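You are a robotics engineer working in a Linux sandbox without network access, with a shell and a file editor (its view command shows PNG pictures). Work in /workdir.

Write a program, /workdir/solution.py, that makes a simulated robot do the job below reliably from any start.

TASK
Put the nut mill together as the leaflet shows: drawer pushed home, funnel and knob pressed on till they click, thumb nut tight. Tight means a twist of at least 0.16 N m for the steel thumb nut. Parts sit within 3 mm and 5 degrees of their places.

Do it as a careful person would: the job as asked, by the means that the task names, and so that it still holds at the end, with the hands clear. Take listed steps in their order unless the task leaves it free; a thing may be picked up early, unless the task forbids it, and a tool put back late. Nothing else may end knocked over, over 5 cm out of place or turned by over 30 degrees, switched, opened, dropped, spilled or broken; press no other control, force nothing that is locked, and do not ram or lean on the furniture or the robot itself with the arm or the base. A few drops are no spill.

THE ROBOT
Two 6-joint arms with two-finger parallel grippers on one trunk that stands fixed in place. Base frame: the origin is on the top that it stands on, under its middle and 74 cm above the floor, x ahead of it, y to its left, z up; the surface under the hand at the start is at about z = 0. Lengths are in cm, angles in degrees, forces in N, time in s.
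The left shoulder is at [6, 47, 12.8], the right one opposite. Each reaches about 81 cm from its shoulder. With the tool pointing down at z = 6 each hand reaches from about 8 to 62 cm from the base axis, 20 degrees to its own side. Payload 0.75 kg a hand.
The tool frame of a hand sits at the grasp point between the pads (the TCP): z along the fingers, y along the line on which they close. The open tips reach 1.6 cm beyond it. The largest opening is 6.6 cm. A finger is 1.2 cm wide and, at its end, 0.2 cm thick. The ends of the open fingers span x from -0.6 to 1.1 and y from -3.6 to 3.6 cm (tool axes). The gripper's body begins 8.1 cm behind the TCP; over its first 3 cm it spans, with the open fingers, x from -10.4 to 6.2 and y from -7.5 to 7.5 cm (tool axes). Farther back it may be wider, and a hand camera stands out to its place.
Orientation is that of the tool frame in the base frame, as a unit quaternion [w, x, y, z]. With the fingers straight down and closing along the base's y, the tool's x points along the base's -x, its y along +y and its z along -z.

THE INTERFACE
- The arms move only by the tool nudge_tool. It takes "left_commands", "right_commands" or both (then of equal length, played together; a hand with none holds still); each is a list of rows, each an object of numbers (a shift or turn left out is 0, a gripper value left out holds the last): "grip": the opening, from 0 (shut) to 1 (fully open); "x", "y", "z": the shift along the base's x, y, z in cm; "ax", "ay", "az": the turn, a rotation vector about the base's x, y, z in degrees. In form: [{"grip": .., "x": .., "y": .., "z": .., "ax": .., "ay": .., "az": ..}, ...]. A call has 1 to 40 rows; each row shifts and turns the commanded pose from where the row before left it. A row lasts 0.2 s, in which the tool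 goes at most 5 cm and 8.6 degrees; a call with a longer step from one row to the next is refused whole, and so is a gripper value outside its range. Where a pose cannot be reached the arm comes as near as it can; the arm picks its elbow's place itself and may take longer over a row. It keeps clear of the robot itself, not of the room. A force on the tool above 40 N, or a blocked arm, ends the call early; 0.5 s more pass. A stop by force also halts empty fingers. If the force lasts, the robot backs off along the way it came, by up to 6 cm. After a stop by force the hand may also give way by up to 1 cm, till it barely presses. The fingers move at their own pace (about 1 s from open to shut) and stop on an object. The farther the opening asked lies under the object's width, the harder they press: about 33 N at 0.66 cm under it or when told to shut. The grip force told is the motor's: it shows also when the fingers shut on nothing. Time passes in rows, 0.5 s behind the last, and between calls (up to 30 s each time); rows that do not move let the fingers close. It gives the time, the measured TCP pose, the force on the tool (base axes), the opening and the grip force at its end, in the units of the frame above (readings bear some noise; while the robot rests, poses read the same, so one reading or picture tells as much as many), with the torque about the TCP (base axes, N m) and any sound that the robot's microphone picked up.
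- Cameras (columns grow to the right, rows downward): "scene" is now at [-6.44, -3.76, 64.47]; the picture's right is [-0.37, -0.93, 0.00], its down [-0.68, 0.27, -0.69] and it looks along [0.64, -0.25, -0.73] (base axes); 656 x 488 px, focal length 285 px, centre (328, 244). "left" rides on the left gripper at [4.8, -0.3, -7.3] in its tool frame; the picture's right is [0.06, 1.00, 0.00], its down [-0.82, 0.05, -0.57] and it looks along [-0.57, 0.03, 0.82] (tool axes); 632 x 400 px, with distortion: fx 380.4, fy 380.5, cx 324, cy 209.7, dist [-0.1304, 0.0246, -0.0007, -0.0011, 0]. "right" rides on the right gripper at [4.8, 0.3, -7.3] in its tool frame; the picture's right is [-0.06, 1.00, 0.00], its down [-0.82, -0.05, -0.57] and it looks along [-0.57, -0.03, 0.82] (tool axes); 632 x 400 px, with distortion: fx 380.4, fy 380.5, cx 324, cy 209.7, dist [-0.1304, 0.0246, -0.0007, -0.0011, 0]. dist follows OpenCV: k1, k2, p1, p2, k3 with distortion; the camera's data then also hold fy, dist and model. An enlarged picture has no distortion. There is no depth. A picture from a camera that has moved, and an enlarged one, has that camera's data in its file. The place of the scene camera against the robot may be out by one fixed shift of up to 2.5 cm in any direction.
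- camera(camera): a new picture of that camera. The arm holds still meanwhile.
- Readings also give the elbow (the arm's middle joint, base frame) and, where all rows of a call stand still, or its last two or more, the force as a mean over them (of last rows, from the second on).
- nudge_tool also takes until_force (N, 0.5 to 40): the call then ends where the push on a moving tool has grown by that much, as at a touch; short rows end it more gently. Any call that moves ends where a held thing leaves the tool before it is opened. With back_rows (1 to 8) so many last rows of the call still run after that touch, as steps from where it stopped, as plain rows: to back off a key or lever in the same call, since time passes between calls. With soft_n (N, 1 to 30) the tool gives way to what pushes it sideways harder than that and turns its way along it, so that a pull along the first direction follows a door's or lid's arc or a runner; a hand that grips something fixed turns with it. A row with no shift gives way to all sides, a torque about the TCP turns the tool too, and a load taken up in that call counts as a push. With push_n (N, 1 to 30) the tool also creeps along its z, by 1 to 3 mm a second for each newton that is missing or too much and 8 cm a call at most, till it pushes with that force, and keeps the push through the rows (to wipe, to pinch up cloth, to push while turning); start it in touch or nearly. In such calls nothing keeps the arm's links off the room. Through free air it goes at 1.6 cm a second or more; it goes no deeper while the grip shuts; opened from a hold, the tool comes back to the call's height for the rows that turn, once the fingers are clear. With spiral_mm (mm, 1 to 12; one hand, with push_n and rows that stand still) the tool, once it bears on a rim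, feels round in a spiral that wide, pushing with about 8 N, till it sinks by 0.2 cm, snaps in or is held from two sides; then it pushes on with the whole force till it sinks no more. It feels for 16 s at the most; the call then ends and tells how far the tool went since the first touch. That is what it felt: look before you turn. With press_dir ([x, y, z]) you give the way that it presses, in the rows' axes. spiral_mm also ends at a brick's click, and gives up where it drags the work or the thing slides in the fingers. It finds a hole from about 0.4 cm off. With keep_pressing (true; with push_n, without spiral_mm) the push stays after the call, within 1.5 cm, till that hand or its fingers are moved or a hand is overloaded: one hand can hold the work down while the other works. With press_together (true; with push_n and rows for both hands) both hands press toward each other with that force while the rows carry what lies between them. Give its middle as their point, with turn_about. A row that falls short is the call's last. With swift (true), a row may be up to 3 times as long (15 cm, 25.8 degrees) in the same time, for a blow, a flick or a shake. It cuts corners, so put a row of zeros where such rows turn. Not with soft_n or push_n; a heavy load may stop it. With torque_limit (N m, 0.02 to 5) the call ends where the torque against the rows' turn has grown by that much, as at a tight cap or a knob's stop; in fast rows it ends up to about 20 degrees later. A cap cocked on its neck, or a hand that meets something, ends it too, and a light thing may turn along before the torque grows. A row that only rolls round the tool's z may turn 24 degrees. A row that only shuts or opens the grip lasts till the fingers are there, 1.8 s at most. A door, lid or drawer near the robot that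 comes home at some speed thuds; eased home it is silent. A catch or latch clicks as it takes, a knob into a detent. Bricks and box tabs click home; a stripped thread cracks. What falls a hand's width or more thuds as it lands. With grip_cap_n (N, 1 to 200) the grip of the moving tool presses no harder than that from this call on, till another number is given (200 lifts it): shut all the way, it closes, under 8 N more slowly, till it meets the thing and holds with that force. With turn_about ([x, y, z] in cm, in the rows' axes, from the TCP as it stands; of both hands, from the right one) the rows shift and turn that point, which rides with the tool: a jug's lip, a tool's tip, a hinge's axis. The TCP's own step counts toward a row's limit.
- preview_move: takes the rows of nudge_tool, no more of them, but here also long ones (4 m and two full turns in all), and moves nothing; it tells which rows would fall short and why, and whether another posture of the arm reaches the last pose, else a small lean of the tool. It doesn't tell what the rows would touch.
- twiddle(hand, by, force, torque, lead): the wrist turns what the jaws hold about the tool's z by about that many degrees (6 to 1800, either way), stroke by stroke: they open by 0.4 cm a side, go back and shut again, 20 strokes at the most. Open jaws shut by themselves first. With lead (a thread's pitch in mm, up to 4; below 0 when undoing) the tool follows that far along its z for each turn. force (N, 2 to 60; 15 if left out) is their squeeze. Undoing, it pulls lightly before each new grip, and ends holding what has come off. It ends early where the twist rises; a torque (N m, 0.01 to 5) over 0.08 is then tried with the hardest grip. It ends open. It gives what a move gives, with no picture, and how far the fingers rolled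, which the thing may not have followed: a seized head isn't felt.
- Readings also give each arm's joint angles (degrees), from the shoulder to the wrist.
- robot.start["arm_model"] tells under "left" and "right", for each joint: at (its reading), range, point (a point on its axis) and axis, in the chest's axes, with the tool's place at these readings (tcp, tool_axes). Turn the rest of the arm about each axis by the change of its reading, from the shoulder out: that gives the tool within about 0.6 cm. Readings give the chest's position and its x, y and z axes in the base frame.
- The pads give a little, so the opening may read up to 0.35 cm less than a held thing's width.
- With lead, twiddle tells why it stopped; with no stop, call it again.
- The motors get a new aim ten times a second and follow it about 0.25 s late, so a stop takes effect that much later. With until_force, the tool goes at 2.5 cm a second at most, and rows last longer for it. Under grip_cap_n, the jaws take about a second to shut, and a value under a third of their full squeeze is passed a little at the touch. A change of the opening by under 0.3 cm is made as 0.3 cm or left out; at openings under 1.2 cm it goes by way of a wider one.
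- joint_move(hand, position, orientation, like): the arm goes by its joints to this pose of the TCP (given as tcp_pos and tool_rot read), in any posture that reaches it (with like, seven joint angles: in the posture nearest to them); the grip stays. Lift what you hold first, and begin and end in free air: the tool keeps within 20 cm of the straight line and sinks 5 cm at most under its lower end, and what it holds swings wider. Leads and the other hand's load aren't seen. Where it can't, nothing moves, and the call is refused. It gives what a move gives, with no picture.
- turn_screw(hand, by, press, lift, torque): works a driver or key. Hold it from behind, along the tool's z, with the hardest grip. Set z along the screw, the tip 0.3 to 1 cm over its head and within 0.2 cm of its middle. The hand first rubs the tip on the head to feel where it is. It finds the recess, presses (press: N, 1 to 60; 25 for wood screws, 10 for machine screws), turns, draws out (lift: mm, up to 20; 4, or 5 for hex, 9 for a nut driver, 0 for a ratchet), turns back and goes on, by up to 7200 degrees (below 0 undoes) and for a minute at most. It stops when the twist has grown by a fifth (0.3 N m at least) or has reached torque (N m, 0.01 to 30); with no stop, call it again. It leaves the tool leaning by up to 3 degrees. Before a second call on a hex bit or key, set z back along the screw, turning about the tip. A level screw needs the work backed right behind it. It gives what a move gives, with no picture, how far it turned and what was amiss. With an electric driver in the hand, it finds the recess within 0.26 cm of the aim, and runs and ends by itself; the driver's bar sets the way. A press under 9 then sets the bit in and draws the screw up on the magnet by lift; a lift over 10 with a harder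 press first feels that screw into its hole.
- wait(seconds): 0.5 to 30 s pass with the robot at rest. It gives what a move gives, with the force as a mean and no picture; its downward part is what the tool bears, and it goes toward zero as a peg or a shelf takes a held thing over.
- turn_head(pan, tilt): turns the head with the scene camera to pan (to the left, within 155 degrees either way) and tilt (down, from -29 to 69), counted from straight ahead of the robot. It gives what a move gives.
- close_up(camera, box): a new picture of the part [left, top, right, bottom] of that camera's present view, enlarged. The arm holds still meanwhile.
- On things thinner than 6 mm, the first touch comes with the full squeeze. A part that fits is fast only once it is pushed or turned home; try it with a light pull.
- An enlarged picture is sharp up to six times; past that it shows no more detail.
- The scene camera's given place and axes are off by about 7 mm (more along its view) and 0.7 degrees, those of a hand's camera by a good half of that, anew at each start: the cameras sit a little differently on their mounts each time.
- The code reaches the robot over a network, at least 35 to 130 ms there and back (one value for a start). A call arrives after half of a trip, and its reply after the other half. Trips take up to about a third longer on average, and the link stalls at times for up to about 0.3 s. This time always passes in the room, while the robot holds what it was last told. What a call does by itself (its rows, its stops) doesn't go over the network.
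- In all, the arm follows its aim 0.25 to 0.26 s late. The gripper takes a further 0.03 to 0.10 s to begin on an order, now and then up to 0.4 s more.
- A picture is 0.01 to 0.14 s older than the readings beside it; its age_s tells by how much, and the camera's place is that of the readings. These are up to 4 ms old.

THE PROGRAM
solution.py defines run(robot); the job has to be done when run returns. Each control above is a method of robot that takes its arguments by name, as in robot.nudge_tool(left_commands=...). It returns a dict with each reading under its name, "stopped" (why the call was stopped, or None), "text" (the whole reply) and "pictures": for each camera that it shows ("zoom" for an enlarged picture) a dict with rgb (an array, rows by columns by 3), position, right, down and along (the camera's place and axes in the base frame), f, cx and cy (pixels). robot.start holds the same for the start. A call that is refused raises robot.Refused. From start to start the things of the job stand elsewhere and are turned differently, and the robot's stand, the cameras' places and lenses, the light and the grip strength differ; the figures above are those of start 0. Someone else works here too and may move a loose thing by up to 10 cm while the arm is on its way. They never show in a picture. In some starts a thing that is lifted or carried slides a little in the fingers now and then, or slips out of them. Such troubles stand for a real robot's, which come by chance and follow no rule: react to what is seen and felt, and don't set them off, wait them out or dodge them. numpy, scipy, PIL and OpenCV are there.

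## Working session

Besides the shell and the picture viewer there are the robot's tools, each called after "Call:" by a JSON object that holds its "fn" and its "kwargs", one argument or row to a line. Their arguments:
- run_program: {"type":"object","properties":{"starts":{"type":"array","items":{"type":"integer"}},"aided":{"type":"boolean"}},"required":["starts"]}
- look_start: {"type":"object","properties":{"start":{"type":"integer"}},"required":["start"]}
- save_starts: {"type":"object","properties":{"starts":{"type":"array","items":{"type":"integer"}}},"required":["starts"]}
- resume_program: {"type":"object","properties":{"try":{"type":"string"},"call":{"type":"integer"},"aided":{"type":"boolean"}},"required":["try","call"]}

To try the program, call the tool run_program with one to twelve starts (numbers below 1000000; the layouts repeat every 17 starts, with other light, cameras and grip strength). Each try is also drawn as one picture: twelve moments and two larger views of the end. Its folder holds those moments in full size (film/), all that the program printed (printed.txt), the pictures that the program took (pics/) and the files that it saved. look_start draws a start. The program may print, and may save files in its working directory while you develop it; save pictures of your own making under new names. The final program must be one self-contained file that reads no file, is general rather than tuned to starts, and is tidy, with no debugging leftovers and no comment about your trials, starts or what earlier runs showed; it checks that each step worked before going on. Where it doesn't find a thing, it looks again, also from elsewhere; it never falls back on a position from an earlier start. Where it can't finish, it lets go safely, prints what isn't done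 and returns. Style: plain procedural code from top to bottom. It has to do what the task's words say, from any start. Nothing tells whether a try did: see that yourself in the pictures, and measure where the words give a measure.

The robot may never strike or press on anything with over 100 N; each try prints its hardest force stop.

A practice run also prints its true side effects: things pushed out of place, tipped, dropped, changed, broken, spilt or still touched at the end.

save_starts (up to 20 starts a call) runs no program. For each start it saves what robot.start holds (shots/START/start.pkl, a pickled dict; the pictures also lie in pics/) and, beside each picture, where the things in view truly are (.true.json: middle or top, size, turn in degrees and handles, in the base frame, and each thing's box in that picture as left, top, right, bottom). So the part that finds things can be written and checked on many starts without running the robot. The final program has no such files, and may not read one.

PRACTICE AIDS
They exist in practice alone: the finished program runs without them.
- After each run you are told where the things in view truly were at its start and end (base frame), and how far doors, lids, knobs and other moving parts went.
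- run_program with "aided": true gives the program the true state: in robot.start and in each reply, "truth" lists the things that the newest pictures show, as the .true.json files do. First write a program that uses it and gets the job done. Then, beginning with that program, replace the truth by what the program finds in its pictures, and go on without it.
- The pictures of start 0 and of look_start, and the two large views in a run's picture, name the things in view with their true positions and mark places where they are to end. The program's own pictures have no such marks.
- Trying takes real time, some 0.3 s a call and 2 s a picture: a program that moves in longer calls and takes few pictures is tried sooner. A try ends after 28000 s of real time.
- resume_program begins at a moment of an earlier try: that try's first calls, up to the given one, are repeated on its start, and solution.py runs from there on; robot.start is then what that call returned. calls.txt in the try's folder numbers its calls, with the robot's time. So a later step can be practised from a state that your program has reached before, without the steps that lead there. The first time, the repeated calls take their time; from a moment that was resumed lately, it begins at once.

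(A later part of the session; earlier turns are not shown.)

Call:
{"fn": "run_program", "kwargs": {
  "starts": [224,225,226,227,228,229,230,231,232,233,234,235]
}}

```text
start 224: the program ran to its end; ended at 1138 s after 688 calls; force stops 0; side effects: none; picture: runs/063_start224/film.png
truly, at the start (base frame, cm): red mill body middle [31.7, -15.1, 9.2], turned -78.0 degrees; wooden mill drawer middle [21.6, 5.3, 2.3], turned 49.0 degrees; toothed ring middle [36.8, 1.3, 1.5], turned -167.0 degrees; brass bush middle [40.7, 8.7, 0.5], turned -11.0 degrees; grinding cone middle [35.5, 11.0, 4.3], turned 12.0 degrees; iron crank middle [22.4, -32.4, 1.1], turned 95.0 degrees; black washer middle [14.4, -35.4, 0.4], turned -5.0 degrees; cream feed funnel middle [37.5, -37.4, 3.2], turned -7.0 degrees; wooden crank knob middle [24.2, -41.9, 1.6], turned 138.0 degrees; steel thumb nut middle [12.5, -22.4, 0.8], turned -167.0 degrees; long sleeve middle [46.0, 46.5, 5.6], turned 90.0 degrees; steel spout middle [38.7, 42.7, 2.0], turned 90.0 degrees; hopper middle [44.5, 33.0, 3.9], turned 90.0 degrees; long sleeve middle [46.0, 64.5, 5.6], turned 90.0 degrees; peg board middle [46.0, 55.5, 1.5], turned -90.0 degrees; leaflet middle [61.8, 55.5, 13.3], turned -90.0 degrees
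truly, at the end (base frame, cm): red mill body middle [31.7, -15.1, 9.2], turned -78.0 degrees; wooden mill drawer middle [33.6, -14.6, 3.7], turned -78.0 degrees; toothed ring middle [35.5, -14.3, 9.0], turned 103.0 degrees; brass bush middle [35.6, -14.2, 7.2], turned 23.0 degrees; grinding cone middle [35.6, -14.2, 12.0], turned 12.0 degrees; iron crank middle [36.4, -18.3, 15.8], turned -78.0 degrees; black washer middle [35.6, -14.3, 16.8], turned 23.0 degrees; cream feed funnel middle [35.6, -14.2, 10.7], turned 1.0 degrees; wooden crank knob middle [37.3, -22.7, 16.9], turned 173.0 degrees; steel thumb nut middle [35.6, -14.2, 18.0], turned 134.0 degrees; long sleeve middle [46.0, 46.5, 5.6], turned 90.0 degrees; steel spout middle [38.7, 42.7, 2.0], turned 90.0 degrees; filler base middle [27.5, 55.5, 8.7], turned -90.0 degrees; green portion slide middle [29.5, 35.3, 1.6], turned 0.0 degrees; hopper middle [44.5, 33.0, 3.9], turned 90.0 degrees; long sleeve middle [46.0, 64.5, 5.6], turned 90.0 degrees
Trying again: the nut is not in the hand.
The nut mill is assembled.

start 225: the program ran to its end; ended at 1091 s after 681 calls; force stops 0; side effects: none; picture: runs/063_start225/film.png
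truly, at the start (base frame, cm): red mill body middle [33.5, -15.9, 9.2], turned -88.0 degrees; wooden mill drawer middle [29.6, -0.5, 2.3], turned -90.0 degrees; toothed ring middle [44.5, -0.1, 1.5], turned 130.0 degrees; brass bush middle [33.0, 8.3, 0.5], turned -160.0 degrees; grinding cone middle [43.5, 13.2, 4.3], turned -122.0 degrees; iron crank middle [37.4, -48.8, 1.1], turned 1.0 degrees; black washer middle [46.2, -29.2, 0.4], turned 152.0 degrees; cream feed funnel middle [34.6, -37.3, 3.2], turned 106.0 degrees; wooden crank knob middle [13.3, -32.3, 1.6], turned -89.0 degrees; steel thumb nut middle [18.2, -27.5, 0.8], turned 20.0 degrees; green hopper lid middle [29.5, 23.0, 1.6], turned 90.0 degrees; leaflet middle [61.2, -19.4, 13.3], turned -90.0 degrees; hopper middle [44.5, 33.0, 3.9], turned 90.0 degrees; green portion slide middle [29.5, 35.3, 1.6], turned 0.0 degrees
truly, at the end (base frame, cm): red mill body middle [33.5, -15.9, 9.2], turned -88.0 degrees; wooden mill drawer middle [35.4, -15.8, 3.7], turned -88.0 degrees; toothed ring middle [37.3, -15.8, 9.0], turned 91.0 degrees; brass bush middle [37.4, -15.8, 7.2], turned 142.0 degrees; grinding cone middle [37.4, -15.8, 12.0], turned 91.0 degrees; iron crank middle [37.5, -20.0, 15.8], turned -89.0 degrees; black washer middle [37.4, -15.9, 16.8], turned 168.0 degrees; cream feed funnel middle [37.4, -15.8, 10.7], turned 123.0 degrees; wooden crank knob middle [37.6, -24.5, 16.9], turned -140.0 degrees; steel thumb nut middle [37.4, -15.8, 18.0], turned -1.0 degrees; long sleeve middle [46.0, 46.5, 5.6], turned 90.0 degrees; steel spout middle [38.7, 42.7, 2.0], turned 90.0 degrees; filler base middle [27.5, 55.5, 8.7], turned -90.0 degrees; green portion slide middle [29.5, 35.3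, 1.6], turned 0.0 degrees; hopper middle [44.5, 33.0, 3.9], turned 90.0 degrees; long sleeve middle [46.0, 64.5, 5.6], turned 90.0 degrees
Trying again: the nut is not where it was.
The nut mill is assembled.

start 226: the program ran to its end; ended at 1143 s after 691 calls; force stops 0; side effects: none; picture: runs/063_start226/film.png
truly, at the start (base frame, cm): red mill body middle [30.8, -16.1, 9.2], turned -88.0 degrees; wooden mill drawer middle [35.7, 0.6, 2.3], turned -94.0 degrees; toothed ring middle [22.4, 12.1, 1.5], turned 11.0 degrees; brass bush middle [46.0, -0.1, 0.5], turned -173.0 degrees; grinding cone middle [35.4, 11.2, 4.3], turned 16.0 degrees; iron crank middle [34.4, -51.3, 1.1], turned 162.0 degrees; black washer middle [9.6, -25.9, 0.4], turned 43.0 degrees; cream feed funnel middle [38.9, -39.8, 3.2], turned 99.0 degrees; wooden crank knob middle [25.6, -35.6, 1.6], turned -14.0 degrees; steel thumb nut middle [24.9, -28.0, 0.8], turned 144.0 degrees; long sleeve middle [46.0, 46.5, 5.6], turned 90.0 degrees; steel spout middle [38.7, 42.7, 2.0], turned 90.0 degrees; hopper middle [44.5, 33.0, 3.9], turned 90.0 degrees; peg board middle [46.0, 55.5, 1.5], turned -90.0 degrees; green portion slide middle [29.5, 35.3, 1.6], turned 0.0 degrees; long sleeve middle [46.0, 64.5, 5.6], turned 90.0 degrees
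truly, at the end (base frame, cm): red mill body middle [30.8, -16.1, 9.2], turned -88.0 degrees; wooden mill drawer middle [32.8, -16.1, 3.7], turned -88.0 degrees; toothed ring middle [34.7, -16.0, 9.0], turned -88.0 degrees; brass bush middle [34.8, -15.9, 7.2], turned 45.0 degrees; grinding cone middle [34.8, -16.0, 12.0], turned 2.0 degrees; iron crank middle [34.9, -20.1, 15.8], turned -88.0 degrees; black washer middle [34.8, -16.0, 16.8], turned 20.0 degrees; cream feed funnel middle [34.7, -16.0, 10.7], turned 118.0 degrees; wooden crank knob middle [35.1, -24.6, 16.9], turned -23.0 degrees; steel thumb nut middle [34.7, -16.0, 18.0], turned 105.0 degrees; long sleeve middle [46.0, 46.5, 5.6], turned 90.0 degrees; steel spout middle [38.7, 42.7, 2.0], turned 90.0 degrees; filler base middle [27.5, 55.5, 8.7], turned -90.0 degrees; green portion slide middle [29.5, 35.3, 1.6], turned 0.0 degrees; hopper middle [44.5, 33.0, 3.9], turned 90.0 degrees; long sleeve middle [46.0, 64.5, 5.6], turned 90.0 degrees
The nut mill is assembled.

start 227: the program ran to its end; ended at 1088 s after 670 calls; force stops 0; side effects: none; picture: runs/063_start227/film.png
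truly, at the start (base frame, cm): red mill body middle [26.6, -17.6, 9.2], turned -94.0 degrees; wooden mill drawer middle [20.2, -0.1, 2.3], turned 87.0 degrees; toothed ring middle [37.7, -0.6, 1.5], turned -41.0 degrees; brass bush middle [43.2, -16.5, 0.5], turned -1.0 degrees; grinding cone middle [30.2, 10.0, 4.3], turned 104.0 degrees; iron crank middle [20.8, -39.1, 1.1], turned 161.0 degrees; black washer middle [12.5, -31.0, 0.4], turned -46.0 degrees; cream feed funnel middle [36.0, -38.5, 3.2], turned 71.0 degrees; wooden crank knob middle [6.7, -21.9, 1.6], turned 51.0 degrees; steel thumb nut middle [23.8, -32.1, 0.8], turned -74.0 degrees; long sleeve middle [41.0, 46.5, 5.6], turned 90.0 degrees; steel spout middle [33.7, 42.7, 2.0], turned 90.0 degrees; hopper middle [39.5, 33.0, 3.9], turned 90.0 degrees; peg board middle [41.0, 55.5, 1.5], turned -90.0 degrees; leaflet middle [56.9, 55.5, 13.3], turned -90.0 degrees; long sleeve middle [41.0, 64.5, 5.6], turned 90.0 degrees
truly, at the end (base frame, cm): red mill body middle [26.6, -17.6, 9.2], turned -94.0 degrees; wooden mill drawer middle [28.6, -17.8, 3.7], turned -94.0 degrees; toothed ring middle [30.5, -17.9, 9.0], turned -94.0 degrees; brass bush middle [30.6, -17.9, 7.2], turned -22.0 degrees; grinding cone middle [30.5, -17.9, 12.0], turned -93.0 degrees; iron crank middle [30.3, -22.0, 15.8], turned -93.0 degrees; black washer middle [30.6, -17.9, 16.8], turned -80.0 degrees; cream feed funnel middle [30.5, -17.9, 10.7], turned 86.0 degrees; wooden crank knob middle [30.1, -26.5, 16.9], turned 113.0 degrees; steel thumb nut middle [30.5, -17.9, 18.0], turned -19.0 degrees; long sleeve middle [41.0, 46.5, 5.6], turned 90.0 degrees; steel spout middle [33.7, 42.7, 2.0], turned 90.0 degrees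; hopper middle [39.5, 33.0, 3.9], turned 90.0 degrees; green portion slide middle [24.5, 35.3, 1.6], turned 0.0 degrees; filler base middle [22.5, 55.5, 8.7], turned -90.0 degrees; peg board middle [41.0, 55.5, 1.5], turned -90.0 degrees
Trying again: the knob is not where it was.
Trying again: the knob needs another hold.
The nut mill is assembled.

start 228: the program ran to its end; ended at 979 s after 608 calls; force stops 0; side effects: none; picture: runs/063_start228/film.png
truly, at the start (base frame, cm): red mill body middle [28.8, -19.7, 9.2], turned -97.0 degrees; wooden mill drawer middle [16.5, 6.7, 2.3], turned -116.0 degrees; toothed ring middle [38.2, -5.1, 1.5], turned -91.0 degrees; brass bush middle [40.7, 1.4, 0.5], turned -5.0 degrees; grinding cone middle [42.6, 10.0, 4.3], turned 33.0 degrees; iron crank middle [30.5, -50.0, 1.1], turned -105.0 degrees; black washer middle [27.1, -35.0, 0.4], turned 88.0 degrees; cream feed funnel middle [42.7, -41.1, 3.2], turned -82.0 degrees; wooden crank knob middle [12.0, -31.4, 1.6], turned 161.0 degrees; steel thumb nut middle [16.0, -7.6, 0.8], turned -100.0 degrees; long sleeve middle [46.0, 46.5, 5.6], turned 90.0 degrees; steel spout middle [38.7, 42.7, 2.0], turned 90.0 degrees; hopper middle [44.5, 33.0, 3.9], turned 90.0 degrees; peg board middle [46.0, 55.5, 1.5], turned -90.0 degrees; green portion slide middle [29.5, 35.3, 1.6], turned 0.0 degrees; long sleeve middle [46.0, 64.5, 5.6], turned 90.0 degrees
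truly, at the end (base frame, cm): red mill body middle [28.8, -19.7, 9.2], turned -97.0 degrees; wooden mill drawer middle [30.7, -20.0, 3.7], turned -97.0 degrees; toothed ring middle [32.7, -20.1, 9.0], turned -97.0 degrees; brass bush middle [32.6, -20.1, 7.2], turned -16.0 degrees; grinding cone middle [32.7, -20.2, 12.0], turned -6.0 degrees; iron crank middle [32.2, -24.3, 15.8], turned -96.0 degrees; black washer middle [32.7, -20.2, 16.8], turned 111.0 degrees; cream feed funnel middle [32.7, -20.2, 10.7], turned -71.0 degrees; wooden crank knob middle [31.8, -28.8, 16.9], turned 81.0 degrees; steel thumb nut middle [32.7, -20.2, 18.0], turned -126.0 degrees; long sleeve middle [46.0, 46.5, 5.6], turned 90.0 degrees; steel spout middle [38.7, 42.7, 2.0], turned 90.0 degrees; filler base middle [27.5, 55.5, 8.7], turned -90.0 degrees; green portion slide middle [29.5, 35.3, 1.6], turned 0.0 degrees; hopper middle [44.5, 33.0, 3.9], turned 90.0 degrees; long sleeve middle [46.0, 64.5, 5.6], turned 90.0 degrees
The nut mill is assembled.

start 229: the program ran to its end; ended at 1158 s after 686 calls; force stops 0; side effects: none; picture: runs/063_start229/film.png
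truly, at the start (base frame, cm): red mill body middle [28.8, -13.3, 9.2], turned -87.0 degrees; wooden mill drawer middle [16.2, 4.5, 2.3], turned 95.0 degrees; toothed ring middle [32.1, 1.0, 1.5], turned 83.0 degrees; brass bush middle [16.4, 14.5, 0.5], turned 53.0 degrees; grinding cone middle [30.2, 9.4, 4.3], turned 39.0 degrees; iron crank middle [27.1, -28.8, 1.1], turned -90.0 degrees; black washer middle [25.2, -40.2, 0.4], turned 157.0 degrees; cream feed funnel middle [38.5, -35.8, 3.2], turned 111.0 degrees; wooden crank knob middle [9.7, -15.4, 1.6], turned 137.0 degrees; steel thumb nut middle [8.1, -31.3, 0.8], turned 116.0 degrees; long sleeve middle [41.0, 46.5, 5.6], turned 90.0 degrees; steel spout middle [33.7, 42.7, 2.0], turned 90.0 degrees; hopper middle [39.5, 33.0, 3.9], turned 90.0 degrees; peg board middle [41.0, 55.5, 1.5], turned -90.0 degrees; leaflet middle [56.9, 55.5, 13.3], turned -90.0 degrees; long sleeve middle [41.0, 64.5, 5.6], turned 90.0 degrees
truly, at the end (base frame, cm): red mill body middle [28.8, -13.3, 9.2], turned -87.0 degrees; wooden mill drawer middle [30.7, -13.2, 3.7], turned -87.0 degrees; toothed ring middle [32.7, -13.2, 9.0], turned 92.0 degrees; grinding cone middle [32.7, -13.1, 12.0], turned 2.0 degrees; iron crank middle [32.9, -17.3, 15.8], turned -88.0 degrees; black washer middle [32.8, -13.2, 16.8], turned -166.0 degrees; cream feed funnel middle [32.7, -13.2, 10.7], turned 109.0 degrees; wooden crank knob middle [33.0, -21.8, 16.9], turned 107.0 degrees; steel thumb nut middle [32.7, -13.2, 18.0], turned 81.0 degrees; long sleeve middle [41.0, 46.5, 5.6], turned 90.0 degrees; steel spout middle [33.7, 42.7, 2.0], turned 90.0 degrees; hopper middle [39.5, 33.0, 3.9], turned 90.0 degrees; green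 portion slide middle [24.5, 35.3, 1.6], turned 0.0 degrees; filler base middle [22.5, 55.5, 8.7], turned -90.0 degrees; peg board middle [41.0, 55.5, 1.5], turned -90.0 degrees; leaflet middle [56.9, 55.5, 13.3], turned -90.0 degrees
Trying again: the drawer needs another hold.
Trying again: the drawer is not where it was.
The nut mill is assembled.

start 230: the program ran to its end; ended at 1078 s after 660 calls; force stops 0; side effects: none; picture: runs/063_start230/film.png
truly, at the start (base frame, cm): red mill body middle [34.4, -21.2, 9.2], turned -99.0 degrees; wooden mill drawer middle [28.5, 0.4, 2.3], turned 46.0 degrees; toothed ring middle [44.7, -5.1, 1.5], turned -103.0 degrees; brass bush middle [15.6, -13.6, 0.5], turned -22.0 degrees; grinding cone middle [41.1, 10.5, 4.3], turned -83.0 degrees; iron crank middle [29.8, -37.3, 1.1], turned -9.0 degrees; black washer middle [19.6, -12.5, 0.4], turned -86.0 degrees; cream feed funnel middle [43.0, -39.7, 3.2], turned 92.0 degrees; wooden crank knob middle [18.1, -32.8, 1.6], turned -126.0 degrees; steel thumb nut middle [18.2, -26.6, 0.8], turned -147.0 degrees; green hopper lid middle [29.5, 18.0, 1.6], turned 90.0 degrees; hopper middle [44.5, 28.0, 3.9], turned 90.0 degrees; green portion slide middle [29.5, 30.3, 1.6], turned 0.0 degrees; steel spout middle [38.7, 37.7, 2.0], turned 90.0 degrees; leaflet middle [61.6, -23.3, 13.3], turned -89.0 degrees
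truly, at the end (base frame, cm): red mill body middle [34.5, -21.2, 9.2], turned -99.0 degrees; wooden mill drawer middle [36.4, -21.6, 3.7], turned -99.0 degrees; toothed ring middle [38.3, -21.8, 9.0], turned 81.0 degrees; grinding cone middle [38.3, -21.8, 12.0], turned 170.0 degrees; iron crank middle [37.7, -25.9, 15.8], turned -100.0 degrees; black washer middle [38.4, -21.8, 16.8], turned -117.0 degrees; cream feed funnel middle [38.3, -21.8, 10.7], turned 98.0 degrees; wooden crank knob middle [36.9, -30.3, 16.9], turned -146.0 degrees; steel thumb nut middle [38.3, -21.8, 18.0], turned -174.0 degrees; long sleeve middle [46.0, 41.5, 5.6], turned 90.0 degrees; filler base middle [27.5, 50.5, 8.7], turned -90.0 degrees; steel spout middle [38.7, 37.7, 2.0], turned 90.0 degrees; long sleeve middle [46.0, 59.5, 5.6], turned 90.0 degrees; green portion slide middle [29.5, 30.3, 1.6], turned 0.0 degrees; peg board middle [46.0, 50.5, 1.5], turned -90.0 degrees; hopper middle [44.5, 28.0, 3.9], turned 90.0 degrees
Trying again: the right arm was stopped: stopped in row 6 (right hand): the held thing left the tool; the commanded pose is now the measured one.
The nut mill is assembled.

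start 231: the program ran to its end; ended at 1040 s after 592 calls; force stops 0; side effects: none; picture: runs/063_start231/film.png
truly, at the start (base frame, cm): red mill body middle [31.4, -18.1, 9.2], turned -91.0 degrees; wooden mill drawer middle [21.8, 6.5, 2.3], turned -27.0 degrees; toothed ring middle [42.6, 14.2, 1.5], turned 177.0 degrees; brass bush middle [46.0, -18.3, 0.5], turned 56.0 degrees; grinding cone middle [37.3, -5.0, 4.3], turned 0.0 degrees; iron crank middle [46.8, -47.4, 1.1], turned -71.0 degrees; black washer middle [21.7, -50.0, 0.4], turned 48.0 degrees; cream feed funnel middle [44.7, -33.3, 3.2], turned 90.0 degrees; wooden crank knob middle [27.5, -43.2, 1.6], turned 78.0 degrees; steel thumb nut middle [33.1, -34.7, 0.8], turned -26.0 degrees; long sleeve middle [46.0, 46.5, 5.6], turned 90.0 degrees; steel spout middle [38.7, 42.7, 2.0], turned 90.0 degrees; hopper middle [44.5, 33.0, 3.9], turned 90.0 degrees; long sleeve middle [46.0, 64.5, 5.6], turned 90.0 degrees; peg board middle [46.0, 55.5, 1.5], turned -90.0 degrees; green portion slide middle [29.5, 35.3, 1.6], turned 0.0 degrees
truly, at the end (base frame, cm): red mill body middle [31.4, -18.1, 9.2], turned -91.0 degrees; wooden mill drawer middle [33.3, -18.2, 3.7], turned -91.0 degrees; toothed ring middle [35.3, -18.2, 9.0], turned 90.0 degrees; brass bush middle [35.3, -18.1, 7.2], turned -51.0 degrees; grinding cone middle [35.3, -18.2, 12.0], turned -1.0 degrees; iron crank middle [35.3, -22.3, 15.8], turned -91.0 degrees; black washer middle [35.3, -18.2, 16.8], turned 101.0 degrees; cream feed funnel middle [35.3, -18.2, 10.7], turned 132.0 degrees; wooden crank knob middle [35.2, -26.8, 16.9], turned 101.0 degrees; steel thumb nut middle [35.3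, -18.2, 18.0], turned -7.0 degrees; long sleeve middle [46.0, 46.5, 5.6], turned 90.0 degrees; steel spout middle [38.7, 42.7, 2.0], turned 90.0 degrees; filler base middle [27.5, 55.5, 8.7], turned -90.0 degrees; green portion slide middle [29.5, 35.3, 1.6], turned 0.0 degrees; hopper middle [44.5, 33.0, 3.9], turned 90.0 degrees; long sleeve middle [46.0, 64.5, 5.6], turned 90.0 degrees
Trying again: the right arm was stopped: stopped in row 19 (right hand): the held thing left the tool; the commanded pose is now the measured one.
The nut mill is assembled.

start 232: the program ran to its end; ended at 1134 s after 662 calls; force stops 0; side effects: none; picture: runs/063_start232/film.png
truly, at the start (base frame, cm): red mill body middle [31.3, -10.2, 9.2], turned -77.0 degrees; wooden mill drawer middle [20.3, 9.6, 2.3], turned -99.0 degrees; toothed ring middle [46.9, 9.3, 1.5], turned -10.0 degrees; grinding cone middle [39.4, 9.3, 4.3], turned 45.0 degrees; iron crank middle [29.1, -31.7, 1.1], turned 28.0 degrees; black washer middle [25.1, -40.5, 0.4], turned -119.0 degrees; cream feed funnel middle [44.4, -31.0, 3.2], turned 91.0 degrees; wooden crank knob middle [18.5, -29.9, 1.6], turned -22.0 degrees; steel thumb nut middle [44.5, -42.3, 0.8], turned -38.0 degrees; green hopper lid middle [29.5, 23.0, 1.6], turned 90.0 degrees; leaflet middle [61.9, -17.0, 13.3], turned -90.0 degrees; hopper middle [44.5, 33.0, 3.9], turned 90.0 degrees; green portion slide middle [29.5, 35.3, 1.6], turned 0.0 degrees
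truly, at the end (base frame, cm): red mill body middle [31.3, -10.2, 9.2], turned -77.0 degrees; wooden mill drawer middle [33.3, -9.9, 3.7], turned -77.0 degrees; toothed ring middle [35.2, -9.3, 9.0], turned -77.0 degrees; brass bush middle [35.2, -9.3, 7.2], turned -66.0 degrees; grinding cone middle [35.2, -9.3, 12.0], turned -77.0 degrees; iron crank middle [36.1, -13.3, 15.8], turned -77.0 degrees; black washer middle [35.2, -9.4, 16.8], turned -52.0 degrees; cream feed funnel middle [35.2, -9.3, 10.7], turned 103.0 degrees; wooden crank knob middle [37.1, -17.8, 16.9], turned -40.0 degrees; steel thumb nut middle [35.2, -9.3, 18.0], turned 15.0 degrees; long sleeve middle [46.0, 46.5, 5.6], turned 90.0 degrees; steel spout middle [38.7, 42.7, 2.0], turned 90.0 degrees; filler base middle [27.5, 55.5, 8.7], turned -90.0 degrees; green portion slide middle [29.5, 35.3, 1.6], turned 0.0 degrees; hopper middle [44.5, 33.0, 3.9], turned 90.0 degrees; long sleeve middle [46.0, 64.5, 5.6], turned 90.0 degrees
Trying again: the ring needs another hold.
The nut mill is assembled.

start 233: the program ran to its end; ended at 1176 s after 712 calls; force stops 0; side effects: none; picture: runs/063_start233/film.png
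truly, at the start (base frame, cm): red mill body middle [33.2, -18.1, 9.2], turned -89.0 degrees; wooden mill drawer middle [21.2, 2.2, 2.3], turned -173.0 degrees; toothed ring middle [43.6, -3.0, 1.5], turned -95.0 degrees; brass bush middle [37.6, 11.0, 0.5], turned 136.0 degrees; grinding cone middle [43.9, 18.0, 4.3], turned 19.0 degrees; iron crank middle [47.7, -46.7, 1.1], turned -175.0 degrees; black washer middle [48.4, -12.9, 0.4], turned -111.0 degrees; cream feed funnel middle [42.0, -35.8, 3.2], turned 82.0 degrees; wooden crank knob middle [48.1, -22.0, 1.6], turned -130.0 degrees; steel thumb nut middle [14.0, -35.0, 0.8], turned 77.0 degrees; green hopper lid middle [29.5, 23.0, 1.6], turned 90.0 degrees; leaflet middle [61.9, -17.0, 13.3], turned -90.0 degrees; hopper middle [44.5, 33.0, 3.9], turned 90.0 degrees; green portion slide middle [29.5, 35.3, 1.6], turned 0.0 degrees
truly, at the end (base frame, cm): red mill body middle [33.2, -18.1, 9.2], turned -89.0 degrees; wooden mill drawer middle [35.1, -18.1, 3.7], turned -89.0 degrees; toothed ring middle [37.1, -18.0, 9.0], turned -89.0 degrees; grinding cone middle [37.1, -18.0, 12.0], turned -89.0 degrees; iron crank middle [37.1, -22.1, 15.8], turned -89.0 degrees; black washer middle [37.1, -18.0, 16.8], turned 125.0 degrees; cream feed funnel middle [37.1, -18.0, 10.7], turned 77.0 degrees; wooden crank knob middle [37.2, -26.6, 16.9], turned -137.0 degrees; steel thumb nut middle [37.1, -18.0, 18.0], turned 78.0 degrees; long sleeve middle [46.0, 46.5, 5.6], turned 90.0 degrees; steel spout middle [38.7, 42.7, 2.0], turned 90.0 degrees; filler base middle [27.5, 55.5, 8.7], turned -90.0 degrees; green portion slide middle [29.5, 35.3, 1.6], turned 0.0 degrees; hopper middle [44.5, 33.0,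 3.9], turned 90.0 degrees; long sleeve middle [46.0, 64.5, 5.6], turned 90.0 degrees; peg board middle [46.0, 55.5, 1.5], turned -90.0 degrees
The nut mill is assembled.

start 234: the program ran to its end; ended at 1118 s after 634 calls; force stops 0; side effects: none; picture: runs/063_start234/film.png
truly, at the start (base frame, cm): red mill body middle [32.1, -17.0, 9.2], turned -90.0 degrees; wooden mill drawer middle [31.1, -1.7, 2.3], turned -84.0 degrees; toothed ring middle [44.0, -3.7, 1.5], turned -84.0 degrees; brass bush middle [18.6, 3.1, 0.5], turned -56.0 degrees; grinding cone middle [25.5, 9.2, 4.3], turned -131.0 degrees; iron crank middle [26.0, -36.7, 1.1], turned 138.0 degrees; black washer middle [13.3, -10.0, 0.4], turned -127.0 degrees; cream feed funnel middle [42.1, -35.1, 3.2], turned 2.0 degrees; wooden crank knob middle [7.0, -20.0, 1.6], turned 151.0 degrees; steel thumb nut middle [47.3, -21.8, 0.8], turned 125.0 degrees; green hopper lid middle [29.5, 23.0, 1.6], turned 90.0 degrees; leaflet middle [61.8, -18.7, 13.3], turned -91.0 degrees; hopper middle [44.5, 33.0, 3.9], turned 90.0 degrees; green portion slide middle [29.5, 35.3, 1.6], turned 0.0 degrees
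truly, at the end (base frame, cm): red mill body middle [32.1, -17.0, 9.2], turned -90.0 degrees; wooden mill drawer middle [34.1, -17.0, 3.7], turned -90.0 degrees; toothed ring middle [36.0, -17.0, 9.0], turned -91.0 degrees; grinding cone middle [36.0, -17.0, 12.0], turned -180.0 degrees; iron crank middle [36.1, -21.1, 15.8], turned -90.0 degrees; black washer middle [36.1, -17.0, 16.8], turned -148.0 degrees; cream feed funnel middle [36.0, -17.0, 10.7], turned -1.0 degrees; wooden crank knob middle [36.1, -25.6, 16.9], turned 99.0 degrees; steel thumb nut middle [36.0, -17.0, 18.0], turned 145.0 degrees; long sleeve middle [46.0, 46.5, 5.6], turned 90.0 degrees; steel spout middle [38.7, 42.7, 2.0], turned 90.0 degrees; filler base middle [27.5, 55.5, 8.7], turned -90.0 degrees; green portion slide middle [29.5, 35.3, 1.6], turned 0.0 degrees; hopper middle [44.5, 33.0, 3.9], turned 90.0 degrees; long sleeve middle [46.0, 64.5, 5.6], turned 90.0 degrees; peg board middle [46.0, 55.5, 1.5], turned -90.0 degrees
Trying again: the drawer is not where it was.
The nut mill is assembled.

start 235: the program ran to its end; ended at 1222 s after 748 calls; force stops 0; side effects: none; picture: runs/063_start235/film.png
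truly, at the start (base frame, cm): red mill body middle [32.9, -17.8, 9.2], turned -88.0 degrees; wooden mill drawer middle [18.2, 1.3, 2.3], turned -115.0 degrees; toothed ring middle [45.5, 4.0, 1.5], turned -32.0 degrees; grinding cone middle [41.2, 12.0, 4.3], turned -20.0 degrees; iron crank middle [11.9, -17.3, 1.1], turned -76.0 degrees; black washer middle [47.9, -17.6, 0.4], turned 35.0 degrees; cream feed funnel middle [38.6, -39.1, 3.2], turned 100.0 degrees; wooden crank knob middle [23.5, -51.2, 1.6], turned 80.0 degrees; steel thumb nut middle [28.0, -37.2, 0.8], turned -135.0 degrees; green hopper lid middle [29.5, 23.0, 1.6], turned 90.0 degrees; leaflet middle [61.9, -17.0, 13.3], turned -90.0 degrees; hopper middle [44.5, 33.0, 3.9], turned 90.0 degrees; green portion slide middle [29.5, 35.3, 1.6], turned 0.0 degrees
truly, at the end (base frame, cm): red mill body middle [32.9, -17.8, 9.2], turned -88.0 degrees; wooden mill drawer middle [34.9, -17.8, 3.7], turned -88.0 degrees; toothed ring middle [36.8, -17.7, 9.0], turned -87.0 degrees; brass bush middle [36.8, -17.6, 7.2], turned -19.0 degrees; grinding cone middle [36.8, -17.6, 12.0], turned -88.0 degrees; iron crank middle [37.0, -21.7, 15.8], turned -88.0 degrees; black washer middle [36.9, -17.7, 16.8], turned 11.0 degrees; cream feed funnel middle [36.8, -17.6, 10.7], turned 119.0 degrees; wooden crank knob middle [37.1, -26.3, 16.9], turned 51.0 degrees; steel thumb nut middle [36.8, -17.6, 18.0], turned -112.0 degrees; long sleeve middle [46.0, 46.5, 5.6], turned 90.0 degrees; steel spout middle [38.7, 42.7, 2.0], turned 90.0 degrees; filler base middle [27.5, 55.5, 8.7], turned -90.0 degrees; green portion slide middle [29.5, 35.3, 1.6], turned 0.0 degrees; hopper middle [44.5, 33.0, 3.9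], turned 90.0 degrees; long sleeve middle [46.0, 64.5, 5.6], turned 90.0 degrees
Trying again: the crank is not in the hand.
The nut mill is assembled.
```

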